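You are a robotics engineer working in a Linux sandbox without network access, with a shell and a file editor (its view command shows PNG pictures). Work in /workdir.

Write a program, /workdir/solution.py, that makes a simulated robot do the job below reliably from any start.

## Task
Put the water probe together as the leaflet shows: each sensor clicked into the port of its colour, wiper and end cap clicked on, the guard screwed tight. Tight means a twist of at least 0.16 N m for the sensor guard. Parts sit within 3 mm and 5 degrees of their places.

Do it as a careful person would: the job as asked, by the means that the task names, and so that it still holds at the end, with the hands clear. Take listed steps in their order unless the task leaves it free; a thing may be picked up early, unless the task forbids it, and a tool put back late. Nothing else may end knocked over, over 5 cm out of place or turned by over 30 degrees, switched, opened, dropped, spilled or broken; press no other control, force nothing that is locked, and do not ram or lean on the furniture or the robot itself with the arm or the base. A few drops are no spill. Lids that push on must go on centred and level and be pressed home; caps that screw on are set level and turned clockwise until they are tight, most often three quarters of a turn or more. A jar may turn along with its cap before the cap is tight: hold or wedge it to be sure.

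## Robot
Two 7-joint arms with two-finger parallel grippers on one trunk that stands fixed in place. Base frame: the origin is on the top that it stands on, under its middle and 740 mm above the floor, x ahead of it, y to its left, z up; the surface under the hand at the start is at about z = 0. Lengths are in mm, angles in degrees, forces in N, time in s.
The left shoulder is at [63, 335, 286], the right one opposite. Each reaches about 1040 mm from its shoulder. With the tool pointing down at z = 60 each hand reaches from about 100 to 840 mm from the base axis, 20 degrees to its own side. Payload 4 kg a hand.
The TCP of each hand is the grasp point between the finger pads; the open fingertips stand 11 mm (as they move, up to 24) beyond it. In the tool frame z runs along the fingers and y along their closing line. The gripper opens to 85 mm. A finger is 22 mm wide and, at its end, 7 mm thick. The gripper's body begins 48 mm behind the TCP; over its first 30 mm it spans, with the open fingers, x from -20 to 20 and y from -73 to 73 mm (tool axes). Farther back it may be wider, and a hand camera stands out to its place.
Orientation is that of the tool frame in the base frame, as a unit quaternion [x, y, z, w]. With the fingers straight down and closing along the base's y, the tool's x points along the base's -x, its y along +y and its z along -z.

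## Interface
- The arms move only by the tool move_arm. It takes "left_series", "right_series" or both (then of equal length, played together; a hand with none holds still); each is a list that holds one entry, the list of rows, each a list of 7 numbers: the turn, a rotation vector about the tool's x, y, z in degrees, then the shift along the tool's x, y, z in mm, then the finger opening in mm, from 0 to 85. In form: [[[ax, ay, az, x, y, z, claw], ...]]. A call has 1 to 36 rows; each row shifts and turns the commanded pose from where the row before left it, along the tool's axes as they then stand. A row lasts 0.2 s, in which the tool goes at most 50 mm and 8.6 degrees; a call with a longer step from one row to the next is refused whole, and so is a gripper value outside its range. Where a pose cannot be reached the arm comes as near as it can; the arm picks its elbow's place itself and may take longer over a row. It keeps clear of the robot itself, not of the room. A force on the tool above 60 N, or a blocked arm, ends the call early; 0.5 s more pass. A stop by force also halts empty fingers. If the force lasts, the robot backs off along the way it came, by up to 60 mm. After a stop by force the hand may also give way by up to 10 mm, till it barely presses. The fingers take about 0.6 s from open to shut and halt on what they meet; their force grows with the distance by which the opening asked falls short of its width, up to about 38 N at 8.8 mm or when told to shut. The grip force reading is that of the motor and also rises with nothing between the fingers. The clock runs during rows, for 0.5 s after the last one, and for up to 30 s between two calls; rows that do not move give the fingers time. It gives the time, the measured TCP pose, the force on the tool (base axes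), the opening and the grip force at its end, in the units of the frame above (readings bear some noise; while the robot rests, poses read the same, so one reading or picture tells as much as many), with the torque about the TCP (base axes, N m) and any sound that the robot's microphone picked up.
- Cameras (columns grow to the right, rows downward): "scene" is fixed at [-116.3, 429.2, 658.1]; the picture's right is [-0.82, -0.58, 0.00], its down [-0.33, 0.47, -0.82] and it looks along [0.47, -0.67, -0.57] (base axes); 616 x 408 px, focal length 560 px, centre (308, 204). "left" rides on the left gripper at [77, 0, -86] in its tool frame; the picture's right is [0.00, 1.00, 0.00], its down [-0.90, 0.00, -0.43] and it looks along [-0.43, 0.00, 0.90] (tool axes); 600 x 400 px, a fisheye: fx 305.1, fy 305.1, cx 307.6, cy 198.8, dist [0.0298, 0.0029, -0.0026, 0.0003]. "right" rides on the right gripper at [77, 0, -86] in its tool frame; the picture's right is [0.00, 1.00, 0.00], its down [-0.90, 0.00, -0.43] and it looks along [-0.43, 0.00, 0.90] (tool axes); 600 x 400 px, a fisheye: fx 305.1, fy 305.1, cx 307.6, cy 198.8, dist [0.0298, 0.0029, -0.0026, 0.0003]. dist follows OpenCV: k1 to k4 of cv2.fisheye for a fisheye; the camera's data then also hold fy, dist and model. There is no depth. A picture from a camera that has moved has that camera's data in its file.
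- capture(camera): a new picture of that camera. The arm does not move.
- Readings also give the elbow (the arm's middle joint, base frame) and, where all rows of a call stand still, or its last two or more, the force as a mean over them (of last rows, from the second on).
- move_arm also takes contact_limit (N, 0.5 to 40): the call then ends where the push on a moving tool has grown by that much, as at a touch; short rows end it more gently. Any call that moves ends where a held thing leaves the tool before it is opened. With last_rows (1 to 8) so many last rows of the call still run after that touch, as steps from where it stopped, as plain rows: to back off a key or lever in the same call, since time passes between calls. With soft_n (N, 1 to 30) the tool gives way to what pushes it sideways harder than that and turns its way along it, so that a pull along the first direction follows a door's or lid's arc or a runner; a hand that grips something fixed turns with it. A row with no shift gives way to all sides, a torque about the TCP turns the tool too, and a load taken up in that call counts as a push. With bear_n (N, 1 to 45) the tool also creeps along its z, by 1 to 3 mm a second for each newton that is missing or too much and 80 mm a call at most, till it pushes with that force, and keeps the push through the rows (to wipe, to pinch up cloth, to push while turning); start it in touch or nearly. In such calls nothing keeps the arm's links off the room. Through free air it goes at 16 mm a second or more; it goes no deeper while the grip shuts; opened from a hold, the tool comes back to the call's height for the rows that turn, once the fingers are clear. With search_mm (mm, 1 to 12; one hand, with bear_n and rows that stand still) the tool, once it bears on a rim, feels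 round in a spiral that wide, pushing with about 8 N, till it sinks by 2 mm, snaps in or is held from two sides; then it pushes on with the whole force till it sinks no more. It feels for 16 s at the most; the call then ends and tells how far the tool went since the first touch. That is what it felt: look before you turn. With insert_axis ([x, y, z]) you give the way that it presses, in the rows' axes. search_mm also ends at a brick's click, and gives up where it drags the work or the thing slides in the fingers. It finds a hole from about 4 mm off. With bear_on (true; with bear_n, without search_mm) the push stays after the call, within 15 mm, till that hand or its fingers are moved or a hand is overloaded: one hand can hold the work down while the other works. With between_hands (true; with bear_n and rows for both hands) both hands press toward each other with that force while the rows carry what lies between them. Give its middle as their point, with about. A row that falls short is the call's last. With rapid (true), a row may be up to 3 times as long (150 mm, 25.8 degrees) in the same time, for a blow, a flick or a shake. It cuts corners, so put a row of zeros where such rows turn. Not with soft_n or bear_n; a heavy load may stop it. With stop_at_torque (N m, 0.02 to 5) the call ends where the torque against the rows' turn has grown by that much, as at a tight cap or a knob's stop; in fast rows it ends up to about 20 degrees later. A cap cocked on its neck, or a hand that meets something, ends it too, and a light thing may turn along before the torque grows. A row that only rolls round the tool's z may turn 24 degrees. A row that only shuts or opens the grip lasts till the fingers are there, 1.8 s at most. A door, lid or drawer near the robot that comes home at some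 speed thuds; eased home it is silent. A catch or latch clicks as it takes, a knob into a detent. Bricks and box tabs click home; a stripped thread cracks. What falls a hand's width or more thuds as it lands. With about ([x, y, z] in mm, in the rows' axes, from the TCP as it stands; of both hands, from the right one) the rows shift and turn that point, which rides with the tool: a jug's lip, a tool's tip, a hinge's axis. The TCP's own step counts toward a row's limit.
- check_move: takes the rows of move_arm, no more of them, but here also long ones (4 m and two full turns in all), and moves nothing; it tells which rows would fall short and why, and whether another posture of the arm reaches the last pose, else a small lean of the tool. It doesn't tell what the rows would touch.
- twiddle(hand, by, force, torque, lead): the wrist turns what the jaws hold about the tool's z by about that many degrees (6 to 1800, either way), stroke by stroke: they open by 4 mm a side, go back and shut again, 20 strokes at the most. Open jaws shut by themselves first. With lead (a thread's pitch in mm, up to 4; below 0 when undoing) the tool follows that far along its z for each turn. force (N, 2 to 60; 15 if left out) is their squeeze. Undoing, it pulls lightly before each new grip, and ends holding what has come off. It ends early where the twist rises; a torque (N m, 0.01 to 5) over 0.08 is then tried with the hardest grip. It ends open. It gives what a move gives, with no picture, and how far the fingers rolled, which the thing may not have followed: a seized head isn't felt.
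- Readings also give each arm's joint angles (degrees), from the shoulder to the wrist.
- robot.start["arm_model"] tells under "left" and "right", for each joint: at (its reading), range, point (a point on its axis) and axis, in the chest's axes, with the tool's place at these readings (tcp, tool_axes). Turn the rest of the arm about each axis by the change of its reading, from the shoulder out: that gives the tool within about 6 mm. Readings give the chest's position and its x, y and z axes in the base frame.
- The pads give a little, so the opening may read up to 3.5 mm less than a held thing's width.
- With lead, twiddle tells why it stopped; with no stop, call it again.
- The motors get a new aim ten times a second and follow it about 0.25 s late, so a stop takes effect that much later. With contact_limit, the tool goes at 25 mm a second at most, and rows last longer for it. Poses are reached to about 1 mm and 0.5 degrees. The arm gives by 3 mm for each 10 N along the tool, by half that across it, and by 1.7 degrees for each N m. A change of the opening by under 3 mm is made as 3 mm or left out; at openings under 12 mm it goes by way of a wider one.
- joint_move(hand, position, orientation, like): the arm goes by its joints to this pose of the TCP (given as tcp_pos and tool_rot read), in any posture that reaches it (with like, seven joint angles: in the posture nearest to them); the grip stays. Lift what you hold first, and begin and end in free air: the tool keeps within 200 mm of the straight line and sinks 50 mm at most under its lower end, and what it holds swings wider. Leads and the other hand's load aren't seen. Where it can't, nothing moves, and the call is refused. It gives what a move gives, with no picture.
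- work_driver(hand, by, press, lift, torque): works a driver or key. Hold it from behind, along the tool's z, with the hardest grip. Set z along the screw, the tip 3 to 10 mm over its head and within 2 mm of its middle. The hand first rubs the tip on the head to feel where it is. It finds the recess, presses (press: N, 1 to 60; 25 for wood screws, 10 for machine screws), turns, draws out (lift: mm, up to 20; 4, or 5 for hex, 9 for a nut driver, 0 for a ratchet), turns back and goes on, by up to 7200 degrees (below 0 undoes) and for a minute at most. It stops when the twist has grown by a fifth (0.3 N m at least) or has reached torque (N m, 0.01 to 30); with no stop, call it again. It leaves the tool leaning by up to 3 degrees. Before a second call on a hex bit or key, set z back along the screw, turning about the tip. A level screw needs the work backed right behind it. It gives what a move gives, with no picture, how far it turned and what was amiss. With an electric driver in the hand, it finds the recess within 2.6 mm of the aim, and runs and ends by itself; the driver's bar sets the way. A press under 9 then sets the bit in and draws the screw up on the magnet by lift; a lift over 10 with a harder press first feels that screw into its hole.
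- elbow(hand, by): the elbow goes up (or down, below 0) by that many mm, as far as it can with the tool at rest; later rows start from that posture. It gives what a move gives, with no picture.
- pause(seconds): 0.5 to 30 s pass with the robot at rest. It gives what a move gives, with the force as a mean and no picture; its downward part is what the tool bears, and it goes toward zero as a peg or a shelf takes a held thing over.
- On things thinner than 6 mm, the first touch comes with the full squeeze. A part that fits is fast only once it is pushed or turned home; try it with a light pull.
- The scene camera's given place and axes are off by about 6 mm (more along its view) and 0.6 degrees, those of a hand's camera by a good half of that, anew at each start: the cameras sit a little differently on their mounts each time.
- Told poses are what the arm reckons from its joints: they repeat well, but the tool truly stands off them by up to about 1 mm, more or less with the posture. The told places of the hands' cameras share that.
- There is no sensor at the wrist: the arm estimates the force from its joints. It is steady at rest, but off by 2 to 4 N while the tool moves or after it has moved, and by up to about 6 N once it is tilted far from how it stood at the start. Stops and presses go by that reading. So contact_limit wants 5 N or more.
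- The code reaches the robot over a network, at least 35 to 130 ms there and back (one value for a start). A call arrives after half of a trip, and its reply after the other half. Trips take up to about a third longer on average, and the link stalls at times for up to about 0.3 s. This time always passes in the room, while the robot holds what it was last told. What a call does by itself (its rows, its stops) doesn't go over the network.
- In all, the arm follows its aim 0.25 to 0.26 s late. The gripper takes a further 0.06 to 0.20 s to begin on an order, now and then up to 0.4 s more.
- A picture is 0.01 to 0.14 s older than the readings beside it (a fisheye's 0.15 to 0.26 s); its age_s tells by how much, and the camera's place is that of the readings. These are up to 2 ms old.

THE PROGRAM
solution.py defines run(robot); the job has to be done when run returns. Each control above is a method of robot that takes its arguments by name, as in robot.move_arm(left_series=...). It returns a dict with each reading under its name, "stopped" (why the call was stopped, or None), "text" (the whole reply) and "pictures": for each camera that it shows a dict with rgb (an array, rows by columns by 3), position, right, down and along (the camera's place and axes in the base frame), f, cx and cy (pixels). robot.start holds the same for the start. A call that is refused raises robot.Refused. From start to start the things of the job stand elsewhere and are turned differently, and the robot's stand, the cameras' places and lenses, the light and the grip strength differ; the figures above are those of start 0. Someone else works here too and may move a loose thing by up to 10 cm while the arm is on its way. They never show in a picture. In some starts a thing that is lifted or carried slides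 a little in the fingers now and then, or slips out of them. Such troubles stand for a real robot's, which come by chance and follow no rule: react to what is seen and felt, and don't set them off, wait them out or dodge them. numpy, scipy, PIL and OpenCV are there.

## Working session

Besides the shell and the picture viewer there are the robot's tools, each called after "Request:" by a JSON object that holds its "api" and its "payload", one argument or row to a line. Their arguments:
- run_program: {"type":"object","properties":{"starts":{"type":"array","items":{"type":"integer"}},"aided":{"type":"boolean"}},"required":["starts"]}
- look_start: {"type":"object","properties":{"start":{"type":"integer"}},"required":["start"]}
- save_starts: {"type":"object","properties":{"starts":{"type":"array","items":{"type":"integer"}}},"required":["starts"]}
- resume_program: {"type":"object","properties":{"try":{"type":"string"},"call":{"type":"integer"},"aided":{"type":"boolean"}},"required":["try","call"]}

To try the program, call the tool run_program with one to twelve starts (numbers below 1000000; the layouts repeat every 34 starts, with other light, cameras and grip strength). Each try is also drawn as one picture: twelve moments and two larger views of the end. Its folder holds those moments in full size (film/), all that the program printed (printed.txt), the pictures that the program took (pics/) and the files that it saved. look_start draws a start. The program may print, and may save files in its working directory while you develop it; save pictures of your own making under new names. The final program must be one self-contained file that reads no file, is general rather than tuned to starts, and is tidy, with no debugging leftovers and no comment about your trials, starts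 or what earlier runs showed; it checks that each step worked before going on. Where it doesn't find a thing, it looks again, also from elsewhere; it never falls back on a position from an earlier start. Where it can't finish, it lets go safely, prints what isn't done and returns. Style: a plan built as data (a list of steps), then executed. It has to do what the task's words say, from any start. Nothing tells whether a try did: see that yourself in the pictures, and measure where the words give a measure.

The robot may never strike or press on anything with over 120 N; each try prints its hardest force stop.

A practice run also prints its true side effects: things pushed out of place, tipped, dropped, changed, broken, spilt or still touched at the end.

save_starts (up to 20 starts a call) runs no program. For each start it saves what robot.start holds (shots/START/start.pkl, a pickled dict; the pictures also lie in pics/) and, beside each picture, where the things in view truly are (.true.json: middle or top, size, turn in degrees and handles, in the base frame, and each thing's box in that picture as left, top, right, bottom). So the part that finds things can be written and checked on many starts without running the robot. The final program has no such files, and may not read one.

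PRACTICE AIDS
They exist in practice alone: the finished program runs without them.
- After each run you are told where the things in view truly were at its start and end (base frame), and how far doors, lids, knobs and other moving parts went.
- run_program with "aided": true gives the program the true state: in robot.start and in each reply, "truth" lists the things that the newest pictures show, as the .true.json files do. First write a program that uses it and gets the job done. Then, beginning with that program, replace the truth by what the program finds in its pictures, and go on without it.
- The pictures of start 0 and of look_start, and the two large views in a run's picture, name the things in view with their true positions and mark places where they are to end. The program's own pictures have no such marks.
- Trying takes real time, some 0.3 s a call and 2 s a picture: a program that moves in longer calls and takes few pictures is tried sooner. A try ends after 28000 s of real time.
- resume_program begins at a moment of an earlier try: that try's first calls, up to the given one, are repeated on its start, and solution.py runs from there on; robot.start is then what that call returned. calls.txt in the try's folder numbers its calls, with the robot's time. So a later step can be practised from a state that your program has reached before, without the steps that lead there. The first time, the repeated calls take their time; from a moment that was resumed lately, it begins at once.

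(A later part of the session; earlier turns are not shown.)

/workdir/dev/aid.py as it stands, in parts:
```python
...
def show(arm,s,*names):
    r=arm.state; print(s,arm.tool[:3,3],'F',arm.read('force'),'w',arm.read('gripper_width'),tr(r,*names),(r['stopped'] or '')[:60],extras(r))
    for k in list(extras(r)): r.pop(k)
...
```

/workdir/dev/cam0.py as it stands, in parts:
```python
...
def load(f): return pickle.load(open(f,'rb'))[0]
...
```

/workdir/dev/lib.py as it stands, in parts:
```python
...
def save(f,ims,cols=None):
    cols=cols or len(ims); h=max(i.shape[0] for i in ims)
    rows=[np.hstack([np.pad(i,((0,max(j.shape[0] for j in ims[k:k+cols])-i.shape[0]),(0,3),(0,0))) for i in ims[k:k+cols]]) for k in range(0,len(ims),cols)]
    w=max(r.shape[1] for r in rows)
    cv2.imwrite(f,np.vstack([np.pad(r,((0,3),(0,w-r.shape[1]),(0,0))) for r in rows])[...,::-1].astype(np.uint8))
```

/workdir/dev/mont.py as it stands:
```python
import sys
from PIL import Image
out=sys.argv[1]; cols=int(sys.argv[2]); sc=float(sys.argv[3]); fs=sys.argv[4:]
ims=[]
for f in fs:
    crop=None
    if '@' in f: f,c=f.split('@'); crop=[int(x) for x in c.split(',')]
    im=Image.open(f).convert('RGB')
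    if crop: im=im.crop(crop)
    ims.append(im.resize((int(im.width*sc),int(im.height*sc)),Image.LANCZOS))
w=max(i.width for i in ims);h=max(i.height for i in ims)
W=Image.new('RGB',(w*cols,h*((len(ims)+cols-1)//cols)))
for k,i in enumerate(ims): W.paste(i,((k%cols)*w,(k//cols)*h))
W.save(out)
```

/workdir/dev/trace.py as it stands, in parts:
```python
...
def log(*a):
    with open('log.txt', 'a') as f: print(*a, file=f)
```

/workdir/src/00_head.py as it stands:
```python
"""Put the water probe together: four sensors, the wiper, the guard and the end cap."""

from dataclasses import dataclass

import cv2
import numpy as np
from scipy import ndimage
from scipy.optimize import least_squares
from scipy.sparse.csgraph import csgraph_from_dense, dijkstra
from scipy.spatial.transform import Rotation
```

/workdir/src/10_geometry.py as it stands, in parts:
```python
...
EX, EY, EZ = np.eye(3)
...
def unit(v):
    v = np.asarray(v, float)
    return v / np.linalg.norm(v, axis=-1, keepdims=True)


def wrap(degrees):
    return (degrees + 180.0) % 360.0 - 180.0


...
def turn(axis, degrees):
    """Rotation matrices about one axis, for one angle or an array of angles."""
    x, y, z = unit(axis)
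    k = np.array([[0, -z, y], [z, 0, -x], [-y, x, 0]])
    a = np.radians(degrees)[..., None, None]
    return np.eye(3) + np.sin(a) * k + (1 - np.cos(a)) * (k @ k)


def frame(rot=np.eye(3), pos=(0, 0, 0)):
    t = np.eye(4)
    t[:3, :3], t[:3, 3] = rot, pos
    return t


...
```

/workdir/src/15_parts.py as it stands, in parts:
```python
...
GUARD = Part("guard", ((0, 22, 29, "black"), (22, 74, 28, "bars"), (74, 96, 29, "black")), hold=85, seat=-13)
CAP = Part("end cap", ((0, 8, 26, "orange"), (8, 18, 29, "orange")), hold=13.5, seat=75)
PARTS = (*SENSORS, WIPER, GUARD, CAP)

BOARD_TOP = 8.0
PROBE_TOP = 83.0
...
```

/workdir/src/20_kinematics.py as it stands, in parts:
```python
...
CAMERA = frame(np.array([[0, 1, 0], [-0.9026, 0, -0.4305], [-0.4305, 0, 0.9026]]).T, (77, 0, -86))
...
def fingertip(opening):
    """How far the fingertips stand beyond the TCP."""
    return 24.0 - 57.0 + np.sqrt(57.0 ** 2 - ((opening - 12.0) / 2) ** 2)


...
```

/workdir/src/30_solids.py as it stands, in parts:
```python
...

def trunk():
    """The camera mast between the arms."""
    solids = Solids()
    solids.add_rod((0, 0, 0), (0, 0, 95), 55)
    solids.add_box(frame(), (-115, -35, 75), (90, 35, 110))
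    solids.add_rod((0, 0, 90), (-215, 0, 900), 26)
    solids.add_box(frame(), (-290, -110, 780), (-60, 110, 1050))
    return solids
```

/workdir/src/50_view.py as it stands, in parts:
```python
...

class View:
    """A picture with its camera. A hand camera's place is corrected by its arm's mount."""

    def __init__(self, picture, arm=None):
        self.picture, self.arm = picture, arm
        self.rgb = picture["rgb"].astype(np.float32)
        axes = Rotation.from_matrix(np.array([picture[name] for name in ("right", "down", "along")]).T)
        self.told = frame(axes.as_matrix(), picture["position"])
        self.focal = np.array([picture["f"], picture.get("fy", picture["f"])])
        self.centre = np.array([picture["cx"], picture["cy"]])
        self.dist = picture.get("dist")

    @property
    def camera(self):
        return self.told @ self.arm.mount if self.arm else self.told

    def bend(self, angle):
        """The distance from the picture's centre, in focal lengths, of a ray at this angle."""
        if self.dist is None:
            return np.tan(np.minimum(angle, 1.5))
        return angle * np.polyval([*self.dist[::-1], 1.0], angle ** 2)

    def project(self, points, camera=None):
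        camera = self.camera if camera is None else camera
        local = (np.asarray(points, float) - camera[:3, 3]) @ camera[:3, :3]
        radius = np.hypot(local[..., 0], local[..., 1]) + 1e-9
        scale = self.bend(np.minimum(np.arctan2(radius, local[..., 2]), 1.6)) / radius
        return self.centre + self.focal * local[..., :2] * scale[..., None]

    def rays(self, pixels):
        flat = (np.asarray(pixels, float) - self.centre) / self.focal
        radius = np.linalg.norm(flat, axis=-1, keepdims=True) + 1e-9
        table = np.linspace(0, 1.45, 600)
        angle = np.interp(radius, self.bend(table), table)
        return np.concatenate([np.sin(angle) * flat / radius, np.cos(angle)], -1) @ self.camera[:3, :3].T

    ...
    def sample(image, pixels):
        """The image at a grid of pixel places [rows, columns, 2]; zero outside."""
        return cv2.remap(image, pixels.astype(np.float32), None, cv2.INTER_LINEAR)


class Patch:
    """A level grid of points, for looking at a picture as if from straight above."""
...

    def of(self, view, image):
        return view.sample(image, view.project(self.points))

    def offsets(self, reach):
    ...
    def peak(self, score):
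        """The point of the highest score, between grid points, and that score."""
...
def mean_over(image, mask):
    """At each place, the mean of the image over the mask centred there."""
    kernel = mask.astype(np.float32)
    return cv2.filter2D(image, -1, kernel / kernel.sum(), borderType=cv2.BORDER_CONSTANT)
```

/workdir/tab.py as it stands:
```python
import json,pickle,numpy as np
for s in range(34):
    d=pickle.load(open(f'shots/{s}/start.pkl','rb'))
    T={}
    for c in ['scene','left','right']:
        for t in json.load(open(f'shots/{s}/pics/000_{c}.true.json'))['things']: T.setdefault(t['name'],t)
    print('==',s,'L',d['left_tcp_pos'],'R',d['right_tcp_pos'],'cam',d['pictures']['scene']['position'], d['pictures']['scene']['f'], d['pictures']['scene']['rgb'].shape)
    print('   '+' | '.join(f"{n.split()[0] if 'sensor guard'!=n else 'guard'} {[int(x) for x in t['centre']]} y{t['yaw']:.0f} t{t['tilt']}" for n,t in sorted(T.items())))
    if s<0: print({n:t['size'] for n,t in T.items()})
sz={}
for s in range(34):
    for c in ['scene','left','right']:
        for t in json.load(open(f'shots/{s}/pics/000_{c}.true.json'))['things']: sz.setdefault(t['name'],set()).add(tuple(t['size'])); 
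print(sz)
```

```bash
cd /workdir && cat dev/t2.py; python tab.py | head -40; python dev/mont.py /tmp/m.png 6 0.5 $(for i in 1 2 3 4 5 6 7 8 9 10 11 12; do echo shots/$i/pics/000_scene.png shots/$i/pics/000_left.png shots/$i/pics/000_right.png; done)
```

```text
exec(open('dev/lib.py').read())
np.set_printoptions(precision=2)
arm=FakeArm(); d='runs/008_start0/'
V=lambda n: View(pickle.load(open(d+n+'.pkl','rb'))[0],arm)
vs=[V(f'cal{i}') for i in range(5)]+[V('bodyside')]
P=np.array([[1,1,0],[1,-1,0],[-1,-1,0],[-1,1,0]])*18/2**.5
obs=[]
for v in vs:
    ch=(v.rgb.max(2)-v.rgb.min(2)); o=[]
    for p in P+(272,-170,83):
        pa=Patch(p[:2]-20,p[:2]+20,83,.25); x,y=pa.offsets(10); r=np.hypot(x,y); im=pa.of(v,ch)
        s=mean_over(im,(r>5.3)&(r<7.4))-.5*mean_over(im,(r>7.8)&(r<9.5))-.5*mean_over(im,(r<4.8)&(r>3))
        q,sc=pa.peak(s); o.append(v.project(q)); print((q-p)[:2],end=' ')
    obs.append(o); print()
def res(x,prior=True):
    m=nudge(x[:6]); pts=P*(1+x[10])@turn(EZ,x[9]).T+x[6:9]
    return np.concatenate([(v.project(pts,v.told@m)-o).ravel()/.4 for v,o in zip(vs,obs)]+[x[:3]/3,x[3:6]/.35])
s=least_squares(res,np.r_[np.zeros(6),272,-170,83,0,0]); print(s.x, s.x[10]*18); print((s.fun[:-6]*.4).reshape(-1,8)); print(np.sqrt(np.diag(np.linalg.inv(s.jac.T@s.jac))))
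arm.mount=nudge(s.x[:6]); pickle.dump(arm.mount,open('dev/mountL0.pkl','wb'))
ims=[]
def side(v,c,xr,zr,res,gamma=1):
    n=(np.array(c)-v.camera[:3,3]); n[2]=0; ex=np.cross(unit(n),EZ)
    return grid_img(v,c,ex,-EZ,xr,zr,res,gamma=gamma)
v=V('rackside')
for y in (-110,-65,-20,25): ims.append(side(v,(212,y,0),(-14,14),(-90,-10),.13))
ims.append(side(V('bodyside'),(272,-170,0),(-40,40),(-105,0),.17,.7))
ims.append(side(V('capside'),(334,-281,0),(-35,35),(-65,20),.17))
save('pics/m.png',ims)
save('pics/m2.png',[V(n).picture['rgb'] for n in ('guardtop','wipertop','wiperside','pre','at','held')],3)
== 0 L [457.8, 41.8, 385.7] R [431.0, -384.2, 323.0] cam [-116.3  429.2  658.1] 560.5 (408, 616, 3)
   blue [212, -20, 40] y-90 t0 | end [334, -281, 17] y177 t0 | green [212, 25, 44] y-90 t0 | grey [287, -170, 11] y-90 t0 | probe [272, -170, 46] y-90 t0 | red [212, -110, 43] y-90 t0 | guard [221, -260, 37] y149 t90 | water [498, -81, 143] y-89 t0 | wiper [254, 17, 16] y-178 t84 | yellow [212, -65, 44] y-90 t0
== 1 L [444.2, 571.2, 329.1] R [374.7, 34.5, 325.2] cam [-116.   145.2  993.7] 560.5 (408, 616, 3)
   blue [212, 380, 40] y-90 t0 | end [343, 101, 17] y135 t0 | green [212, 425, 44] y-90 t0 | grey [287, 230, 11] y-90 t0 | probe [272, 230, 46] y-90 t0 | red [212, 290, 43] y-90 t0 | guard [215, -1, 37] y-90 t89 | water [493, 222, 143] y-93 t0 | wiper [302, 352, 16] y93 t84 | yellow [212, 335, 44] y-90 t0
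== 2 L [389.2, 576.0, 306.8] R [374.6, 36.2, 314.2] cam [ -59.2 -297.4  756.1] 484.1 (408, 616, 3)
   blue [162, 330, 40] y-90 t0 | end [273, 40, 17] y63 t0 | green [162, 375, 44] y-90 t0 | grey [237, 180, 11] y-90 t0 | probe [222, 180, 46] y-90 t0 | red [162, 240, 43] y-90 t0 | guard [175, 60, 37] y-178 t90 | water [440, 271, 143] y-94 t0 | wiper [235, 317, 16] y109 t84 | yellow [162, 285, 44] y-90 t0
== 3 L [453.0, 78.1, 339.0] R [480.5, -437.6, 298.0] cam [-45.3 406.6 761.8] 469.0 (408, 616, 3)
   blue [212, -20, 40] y-90 t0 | end [376, -205, 17] y-86 t0 | green [212, 25, 44] y-90 t0 | grey [287, -170, 11] y-90 t0 | probe [272, -170, 46] y-90 t0 | red [212, -110, 43] y-90 t0 | guard [230, -321, 37] y151 t90 | water [499, -164, 143] y-91 t0 | wiper [182, 79, 12] y143 t77 | yellow [212, -65, 44] y-90 t0
== 4 L [427.9, 458.3, 381.7] R [373.5, -43.5, 298.5] cam [ -39.9  287.2 1048.3] 510.3 (408, 616, 3)
   blue [212, 180, 40] y-90 t0 | end [366, -158, 17] y165 t0 | green [212, 225, 44] y-90 t0 | grey [287, 30, 11] y-90 t0 | probe [272, 30, 46] y-90 t0 | red [212, 90, 43] y-90 t0 | guard [171, -188, 35] y180 t83 | water [502, -74, 143] y-91 t0 | wiper [295, 259, 12] y137 t92 | yellow [212, 135, 44] y-90 t0
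== 5 L [413.2, 628.9, 298.0] R [369.2, 71.8, 366.3] cam [-18.7 128.2 999.2] 560.5 (408, 616, 3)
   blue [212, 380, 40] y-90 t0 | end [358, 61, 17] y125 t0 | green [212, 425, 44] y-90 t0 | grey [287, 230, 11] y-90 t0 | probe [272, 230, 46] y-90 t0 | red [212, 290, 43] y-90 t0 | guard [212, 88, 37] y121 t90 | water [500, 180, 143] y-92 t0 | wiper [305, 291, 16] y102 t84 | yellow [212, 335, 44] y-90 t0
== 6 L [473.6, 551.4, 312.6] R [375.4, 24.0, 345.5] cam [-250.2  242.3 1336.7] 560.5 (408, 616, 3)
   blue [212, 180, 40] y-90 t0 | end [365, 74, 17] y110 t0 | green [212, 225, 44] y-90 t0 | grey [287, 30, 11] y-90 t0 | probe [272, 30, 46] y-90 t0 | red [212, 90, 43] y-90 t0 | guard [206, -54, 37] y171 t90 | water [498, 54, 143] y-90 t0 | wiper [310, 158, 16] y109 t84 | yellow [212, 135, 44] y-90 t0
== 7 L [385.0, 494.3, 306.1] R [372.0, 54.2, 256.0] cam [ 46.9 190.5 984.2] 503.1 (408, 616, 3)
   blue [212, 280, 40] y-90 t0 | end [357, 78, 17] y-147 t0 | green [212, 325, 44] y-90 t0 | grey [287, 130, 11] y-90 t0 | probe [272, 130, 46] y-90 t0 | red [212, 190, 43] y-90 t0 | guard [241, 21, 37] y-146 t90 | water [493, 170, 143] y-89 t0 | wiper [321, 219, 16] y-17 t84 | yellow [212, 235, 44] y-90 t0
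== 8 L [455.6, 577.2, 322.1] R [373.7, 47.4, 278.4] cam [ -44.5 -292.3  706.5] 548.4 (408, 616, 3)
   blue [212, 380, 40] y-90 t0 | end [363, 101, 17] y5 t0 | green [212, 425, 44] y-90 t0 | grey [287, 230, 11] y-90 t0 | probe [272, 230, 46] y-90 t0 | red [212, 290, 43] y-90 t0 | guard [254, 151, 37] y-120 t90 | water [494, 218, 143] y-90 t0 | wiper [275, 302, 16] y-159 t84 | yellow [212, 335, 44] y-90 t0
== 9 L [400.0, 523.0, 329.1] R [376.2, 9.8, 366.7] cam [ 17.9 -11.3 978.2] 498.9 (408, 616, 3)
   blue [212, 280, 40] y-90 t0 | end [325, 235, 17] y151 t0 | green [212, 325, 44] y-90 t0 | grey [287, 130, 11] y-90 t0 | probe [272, 130, 46] y-90 t0 | red [212, 190, 43] y-90 t0 | guard [263, 36, 37] y-150 t90 | water [488, 114, 143] y-91 t0 | wiper [260, 394, 12] y-20 t92 | yellow [212, 235, 44] y-90 t0
== 10 L [457.7, 38.7, 385.9] R [443.5, -408.6, 357.2] cam [ 11.4  78.7 960. ] 393.9 (408, 616, 3)
   blue [212, -20, 40] y-90 t0 | end [324, -258, 17] y-81 t0 | green [212, 25, 44] y-90 t0 | probe [272, -170, 46] y-90 t0 | red [212, -110, 43] y-90 t0 | guard [260, -425, 35] y-90 t83 | water [498, -165, 143] y-92 t0 | wiper [307, 75, 12] y-13 t78 | yellow [212, -65, 44] y-90 t0
== 11 L [459.4, -11.1, 372.3] R [369.8, -510.5, 375.1] cam [-122.3   73.7 1283.8] 560.5 (408, 616, 3)
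   blue [212, -20, 40] y-90 t0 | end [363, -231, 17] y-32 t0 | green [212, 25, 44] y-90 t0 | grey [287, -170, 11] y-90 t0 | probe [272, -170, 46] y-90 t0 | red [212, -110, 43] y-90 t0 | guard [300, -385, 37] y-130 t90 | water [494, -170, 143] y-90 t0 | wiper [261, -233, 16] y-143 t84 | yellow [212, -65, 44] y-90 t0
== 12 L [453.8, 72.2, 385.9] R [345.6, -302.4, 378.4] cam [-73.  -94.8 966.9] 459.6 (408, 616, 3)
   blue [212, -20, 40] y-90 t0 | end [359, -207, 17] y160 t0 | green [212, 25, 44] y-90 t0 | grey [287, -170, 11] y-90 t0 | probe [272, -170, 46] y-90 t0 | red [212, -110, 43] y-90 t0 | guard [207, -334, 37] y180 t90 | water [499, -188, 143] y-90 t0 | wiper [244, 68, 12] y44 t92 | yellow [212, -65, 44] y-90 t0
== 13 L [388.9, 586.3, 298.6] R [376.2, 3.8, 313.3] cam [ -20.9  162.3 1017.9] 560.5 (408, 616, 3)
   blue [212, 280, 40] y-90 t0 | end [347, 73, 17] y-79 t0 | green [212, 325, 44] y-90 t0 | grey [287, 130, 11] y-90 t0 | probe [272, 130, 46] y-90 t0 | red [212, 190, 43] y-90 t0 | guard [279, 230, 37] y-97 t90 | water [498, 146, 143] y-90 t0 | wiper [303, 333, 16] y165 t84 | yellow [212, 235, 44] y-90 t0
== 14 L [391.7, 480.3, 321.9] R [375.9, 21.4, 293.2] cam [ -86.9  220.6 1010.4] 548.8 (408, 616, 3)
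   blue [212, 180, 40] y-90 t0 | end [360, 103, 17] y150 t0 | green [212, 225, 44] y-90 t0 | grey [287, 30, 11] y-90 t0 | probe [272, 30, 46] y-90 t0 | red [212, 90, 43] y-90 t0 | guard [195, -148, 37] y-180 t89 | water [494, 30, 143] y-90 t0 | wiper [298, 265, 13] y66 t78 | yellow [212, 135, 44] y-90 t0
== 15 L [459.5, -15.4, 386.4] R [344.9, -524.1, 361.7] cam [ 48.6  30.7 971.4] 377.7 (408, 616, 3)
   blue [212, -20, 40] y-90 t0 | end [353, -293, 17] y142 t0 | green [212, 25, 44] y-90 t0 | grey [287, -170, 11] y-90 t0 | probe [272, -170, 46] y-90 t0 | red [212, -110, 43] y-90 t0 | guard [318, -401, 37] y-90 t89 | water [493, -196, 143] y-92 t0 | wiper [187, -225, 12] y177 t78 | yellow [212, -65, 44] y-90 t0
== 16 L [379.6, 579.6, 381.6] R [373.4, 46.7, 322.3] cam [ -68.3  208.3 1037.9] 560.5 (408, 616, 3)
   blue [212, 280, 40] y-90 t0 | end [348, 224, 17] y110 t0 | green [212, 325, 44] y-90 t0 | grey [287, 130, 11] y-90 t0 | probe [272, 130, 46] y-90 t0 | red [212, 190, 43] y-90 t0 | guard [184, -71, 37] y180 t81 | water [496, 196, 143] y-93 t0 | wiper [297, 75, 16] y-121 t84 | yellow [212, 235, 44] y-90 t0
== 17 L [477.4, 555.8, 277.2] R [375.5, 24.2, 348.7] cam [-103.8  -36.4 1296.3] 560.5 (408, 616, 3)
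   blue [212, 380, 40] y-90 t0 | end [323, 61, 17] y46 t0 | green [212, 425, 44] y-90 t0 | grey [287, 230, 11] y-90 t0 | probe [272, 230, 46] y-90 t0 | red [212, 290, 43] y-90 t0 | guard [206, 48, 37] y180 t90 | water [486, 222, 143] y-87 t0 | wiper [295, 390, 16] y127 t84 | yellow [212, 335, 44] y-90 t0
== 18 L [412.5, 497.1, 316.0] R [452.4, 81.7, 313.0] cam [ 14.5 147.  946.2] 560.5 (408, 616, 3)
   blue [212, 380, 40] y-90 t0 | end [368, 93, 17] y172 t0 | green [212, 425, 44] y-90 t0 | grey [287, 230, 11] y-90 t0 | probe [272, 230, 46] y-90 t0 | red [212, 290, 43] y-90 t0 | guard [307, 309, 37] y-162 t90 | water [494, 230, 143] y-90 t0 | wiper [296, 410, 16] y83 t84 | yellow [212, 335, 44] y-90 t0
== 19 L [441.6, 447.5, 344.8] R [375.5, -20.9, 311.6] cam [ -97.1 -354.2  865.6] 427.0 (408, 616, 3)
   blue [212, 180, 40] y-90 t0 | end [349, 67, 17] y-92 t0 | green [212, 225, 44] y-90 t0 | grey [287, 30, 11] y-90 t0 | probe [272, 30, 46] y-90 t0 | red [212, 90, 43] y-90 t0 | guard [205, -145, 37] y173 t90 | water [488, 14, 143] y-91 t0 | wiper [284, 89, 16] y133 t84 | yellow [212, 135, 44] y-90 t0
```

View /tmp/m.png

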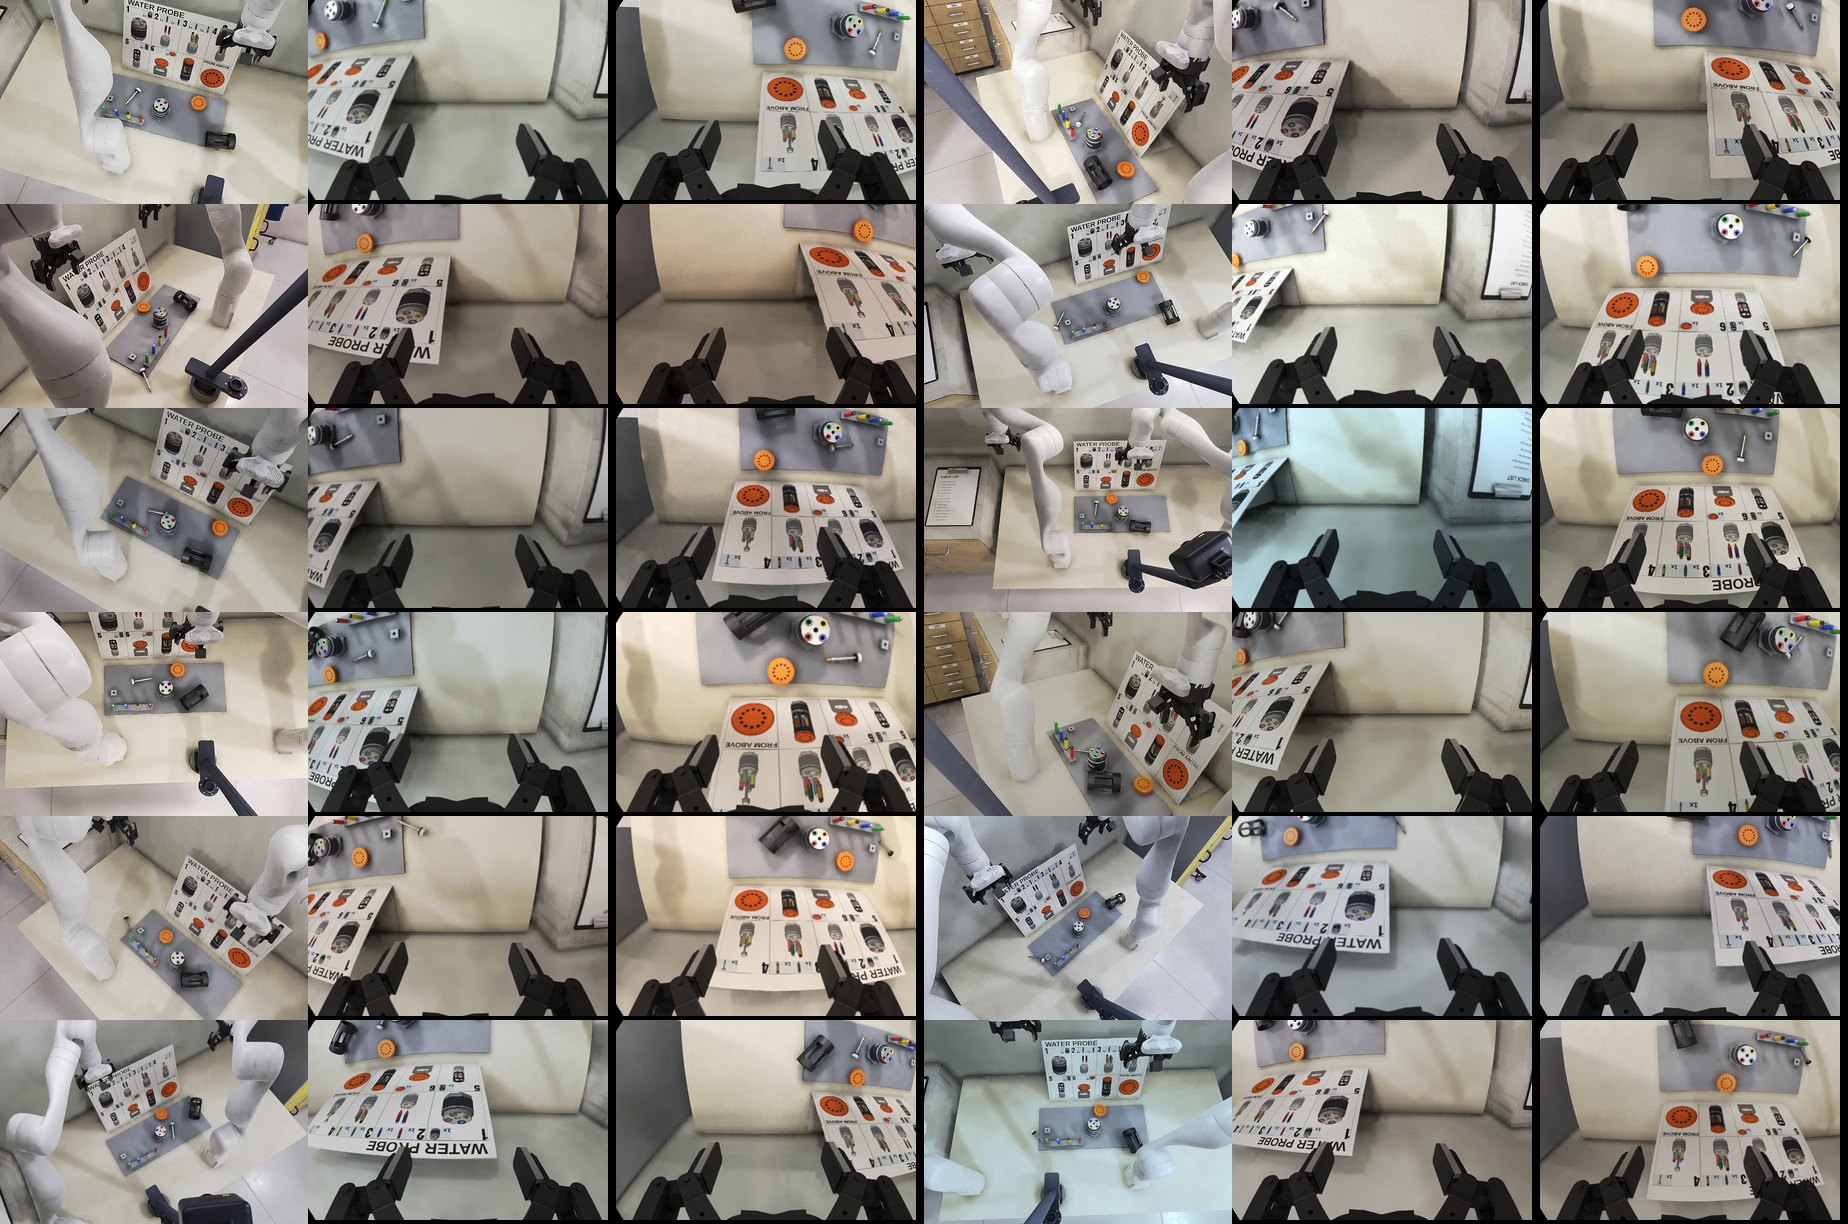

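```bash
cd /workdir && python - <<'E'
s=open('src/30_solids.py').read()
s=s.replace('''

def trunk():''','''
    def hit(self, origin, rays):
        """For each ray, the distance to the first solid and that solid's index (cylinders first; -1 for none)."""
        nearest, index = np.full(rays.shape[:-1], np.inf), np.full(rays.shape[:-1], -1)
        for i, (t, half) in enumerate(self.cylinders + self.boxes):
            start, along = (origin - t[:3, 3]) @ t[:3, :3], rays @ t[:3, :3] + 1e-9
            slabs = slice(3 - len(half) // 3 * 2 - 1, 3)
            middle, reach = -start[slabs] / along[..., slabs], np.abs(np.array(half)[-3 + slabs.start:] / along[..., slabs])
            enter, leave = (middle - reach).max(axis=-1), (middle + reach).min(axis=-1)
            if len(half) == 2:
                square = (along[..., :2] ** 2).sum(axis=-1)
                middle = -(along[..., :2] @ start[:2]) / square
                chord = middle ** 2 - (start[:2] @ start[:2] - half[0] ** 2) / square
                reach = np.sign(chord) * np.sqrt(np.abs(chord))
                enter, leave = np.maximum(enter, middle - reach), np.minimum(leave, middle + reach)
            first = (enter < leave) & (enter > 0) & (enter < nearest)
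            nearest[first], index[first] = enter[first], i
        return nearest, index


def trunk():''')
s=s.replace('''            slabs = slice(3 - len(half) // 3 * 2 - 1, 3)
            middle, reach = -start[slabs] / along[..., slabs], np.abs(np.array(half)[-3 + slabs.start:] / along[..., slabs])
''','''            flat, size = (slice(2, 3), half[1]) if len(half) == 2 else (slice(0, 3), half)
            middle, reach = -start[flat] / along[..., flat], np.abs(size / along[..., flat])
''')
open('src/30_solids.py','w').write(s)

s=open('src/50_view.py').read()
s=s.replace('''class View:
    """A picture with its camera. A hand camera's place is corrected by its arm's mount."""

    def __init__(self, picture, arm=None):
        self.picture, self.arm = picture, arm
        self.rgb = picture["rgb"].astype(np.float32)
''','''HUES = {"red": (0, 13, 0.42), "orange": (24, 15, 0.45), "gold": (39, 14, 0.35), "yellow": (49, 14, 0.42),
        "green": (128, 42, 0.28), "blue": (226, 22, 0.36)}      # hue, its spread, least saturation


def ramp(value, low, high):
    return np.clip((value - low) / (high - low), 0, 1)


def likeness(rgb, colour):
    """From 0 to 1, how well balanced pixels suit a colour."""
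    top = rgb.max(axis=-1)
    saturation = (top - rgb.min(axis=-1)) / (top + 0.06)
    if colour in HUES:
        hue, spread, least = HUES[colour]
        r, g, b = np.moveaxis(rgb, -1, 0)
        off = np.abs(wrap(np.degrees(np.arctan2(1.732 * (g - b), 2 * r - g - b)) - hue))
        return ramp(off, 1.4 * spread, 0.7 * spread) * ramp(saturation, least - 0.1, least + 0.1)
    plain = ramp(saturation, 0.42, 0.28)
    return plain * {"black": ramp(top, 0.55, 0.33), "white": ramp(top, 0.55, 0.95)}.get(colour, 1.0)


class View:
    """A picture, balanced so that its lighter plain pixels are white, with its camera.
    A hand camera's place is corrected by its arm's mount, and its fingers are masked."""

    def __init__(self, picture, arm=None):
        self.picture, self.arm = picture, arm
        self.rgb = picture["rgb"].astype(np.float32)
        pixels = self.rgb[::4, ::4].reshape(-1, 3)
        light = pixels.min(axis=1)
        self.rgb /= np.median(pixels[light >= np.median(light)], axis=0) + 1
''')
s=s.replace('''        self.dist = picture.get("dist")
''','''        self.dist = picture.get("dist")
        self.open = np.zeros(self.rgb.shape[:2], np.float32)
        self.open[3:-3, 3:-3] = 1
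        if arm:
            self.mask_hand(float(np.clip(arm.read("gripper_width"), 0, 85)))

    def mask_hand(self, opening):
        camera, h, t = CAMERA @ self.arm.mount, opening / 2, fingertip(opening)
        margin = 0.5 if self.arm.calibrated else 3.5
        fingers = [[(x, y, z) for x in (-11, 11) for y, z in outline] for outline in (
            [(h - margin, t + margin), (h + 8 + margin, t + margin), (h - margin, t - 38), (h + 17, t - 38)],
            [(h - 3, t - 34), (h + 34, t - 34), (h + 58, -75), (h / 2 - 3, -62)])]
        palm = [(x, y, z) for x in (-20, 20) for y in (-45, 45) for z in (-46, -80)]
        for corners in [palm] + fingers + [np.array(finger) * (1, -1, 1) for finger in fingers]:
            hull = cv2.convexHull(self.project(corners, camera).astype(np.int32))
            cv2.fillConvexPoly(self.open, hull, 0)
        rows, columns = np.indices(self.open.shape)
        self.open[np.hypot(columns - self.centre[0], rows - self.centre[1]) > 1.1 * self.focal[0]] = 0
''')
s=s.replace('''    def of(self, view, image):
        return view.sample(image, view.project(self.points))
''','''    def of(self, view):
        return view.sample(view.rgb, view.project(self.points))

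    def seen(self, view, blocks):
        """From 0 to 1, where the view shows the grid, with no solid in the way."""
        origin, coarse = view.camera[:3, 3], self.points[::3, ::3]
        free = blocks.hit(origin, unit(coarse - origin))[0] > np.linalg.norm(coarse - origin, axis=-1)
        free = cv2.resize(free.astype(np.float32), self.points.shape[1::-1])
        return free * view.sample(view.open, view.project(self.points))
''')
open('src/50_view.py','w').write(s)
E
cat > src/55_find.py <<'E'
# ---------------------------------------------------------------- finding things


def turned_offsets(patch, reach, degrees):
    """Kernel offsets along and across a heading."""
    x, y = patch.offsets(reach)
    c, s = np.cos(np.radians(degrees)), np.sin(np.radians(degrees))
    return x * c + y * s, y * c - x * s


def find_board(views, blocks, patch, yaws):
    """The frame of the grey board, by its four edges against the lighter, warmer table; and how well they show."""
    slopes = []
    for view in views:
        logs = np.log(cv2.GaussianBlur(patch.of(view), (0, 0), 1.0) + 0.05)
        grey = logs[..., 2] - logs[..., 0] - 0.35 * logs[..., 1]
        seen = cv2.erode(patch.seen(view, blocks), np.ones((5, 5))) > 0.9
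        slopes.append(np.stack(np.gradient(grey), -1) * seen[..., None] / 0.035)
    best = (None, -np.inf)
    for yaw in yaws:
        offsets, axes = turned_offsets(patch, 265, yaw), turn(EZ, yaw)[:2, :2].T.astype(np.float32)
        score = 0
        for k in (0, 1):
            for side in (1, -1):
                shown = np.max([np.tanh(-side * slope @ axes[k]).clip(0) for slope in slopes], axis=0)
                edge = (np.abs(offsets[k] - side * BOARD_HALF[k]) < patch.step) & (np.abs(offsets[1 - k]) < BOARD_HALF[1 - k])
                score += mean_over(shown, edge) * (0.3, 0.2)[k]
        point, value = patch.peak(score)
        if value > best[1]:
            best = (frame(turn(EZ, yaw), point * (1, 1, 0)), value)
    return best
E
sed -i 's/^BOARD_TOP = 8.0/BOARD_HALF = (100.0, 240.0)\nBOARD_TOP = 8.0/; s/hold=13.5, seat=75)/hold=13.5, seat=76)/; s/((0, 8, 26, "orange"), (8, 18, 29, "orange"))/((0, 7, 25.5, "orange"), (7, 18, 29, "orange"))/' src/15_parts.py
cat >> dev/lib.py <<'E'
class FakeArm:
    def __init__(s,w=85,mount=None): s.mount=np.eye(4) if mount is None else mount; s.calibrated=mount is not None; s.w=w
    def read(s,n): return s.w
def start_of(i): return pickle.load(open(f'/workdir/shots/{i}/start.pkl','rb'))
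def truth_start(i):
    T={}
    for c in ('left','right','scene'):
        for t in json.load(open(f'/workdir/shots/{i}/pics/000_{c}.true.json'))['things']: T[t['name']]=t
    return T
E
cat > /tmp/a.py <<'E'
exec(open('dev/lib.py').read())
for i in range(34):
    s=start_of(i); T=truth_start(i)
    vs=[View(s['pictures'][c],None if c=='scene' else FakeArm()) for c in ('scene','left','right')]
    t0=time.time()
    b,v=find_board(vs,trunk(),Patch((40,-700),(640,700),4,5.),np.arange(-30,31,3.))
    c=np.array(T['probe body']['centre'])+(15,0,0)
    print(i,(b[:2,3]-c[:2]),np.degrees(np.arctan2(b[1,0],b[0,0])).round(),round(v,2),round(time.time()-t0,1))
ims=[]
for f in ['runs/018_start0/guard_pre','runs/018_start0/guard_held','runs/012_start0/wiper_at','runs/012_start0/wiper_held','runs/011_start0/green_held','runs/016_start0/done']:
    p,t,s=pickle.load(open(f+'.pkl','rb')); v=View(p,FakeArm(s['left_gripper_width'],pickle.load(open('dev/mountL0.pkl','rb'))))
    im=np.clip(v.rgb**.6*200,0,255); im[...,0]+=(1-v.open)*60; ims.append(np.clip(im,0,255))
save('/tmp/m.png',ims,3)
E
python /tmp/a.py
```

```text
0 [-6.4  0.7] 0.0 0.93 0.3
1 [ 1.4 -2.3] 0.0 0.96 0.2
2 [ 2.  -0.5] 0.0 0.86 0.2
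3 [ 5.5 -3.4] 0.0 0.91 0.3
4 [-3.6 -2. ] 0.0 0.95 0.3
5 [-14.1  -8.3] 0.0 0.95 0.2
6 [11.   0.8] 0.0 0.85 0.3
7 [ 2.2 11.3] 0.0 0.96 0.3
8 [ 0.8 -3.6] 0.0 0.8 0.4
9 [15.7 -8.4] 0.0 0.92 0.3
10 [0.3 4.2] 0.0 0.99 0.3
11 [ -4.6 -14.8] 0.0 0.68 0.4
12 [ 5.3 -3.7] 0.0 0.93 0.3
13 [-12.8  -2.9] 0.0 0.97 0.3
14 [ 3.1 -2.5] 0.0 0.95 0.3
15 [-6.3 -2.7] 0.0 0.95 0.3
16 [2.3 1.3] 0.0 0.98 0.3
17 [20.4  8.2] 0.0 0.97 0.3
18 [11.8 -4.8] 0.0 0.92 0.3
19 [1.6 3.3] 0.0 0.98 0.3
20 [ 0.3 -0.5] 0.0 0.98 0.3
21 [10.6  8. ] 0.0 0.79 0.3
22 [-4.1 12.4] 0.0 0.96 0.3
23 [3.5 1.2] 0.0 0.88 0.3
24 [10. -6.] 0.0 0.91 0.3
25 [7.4 2.2] 0.0 0.95 0.3
26 [-13.3   2.4] 0.0 0.95 0.3
27 [-6.8 -9.2] 0.0 0.94 0.3
28 [ 0.9 -2.6] 0.0 0.89 0.3
29 [-4.3 -2.4] 0.0 0.9 0.3
30 [-0.4 -4.9] 0.0 0.98 0.3
31 [-3.4 -3.3] 0.0 0.89 0.3
32 [-0.5 -1.2] 0.0 0.72 0.3
33 [5.1 7. ] 0.0 0.95 0.3
```

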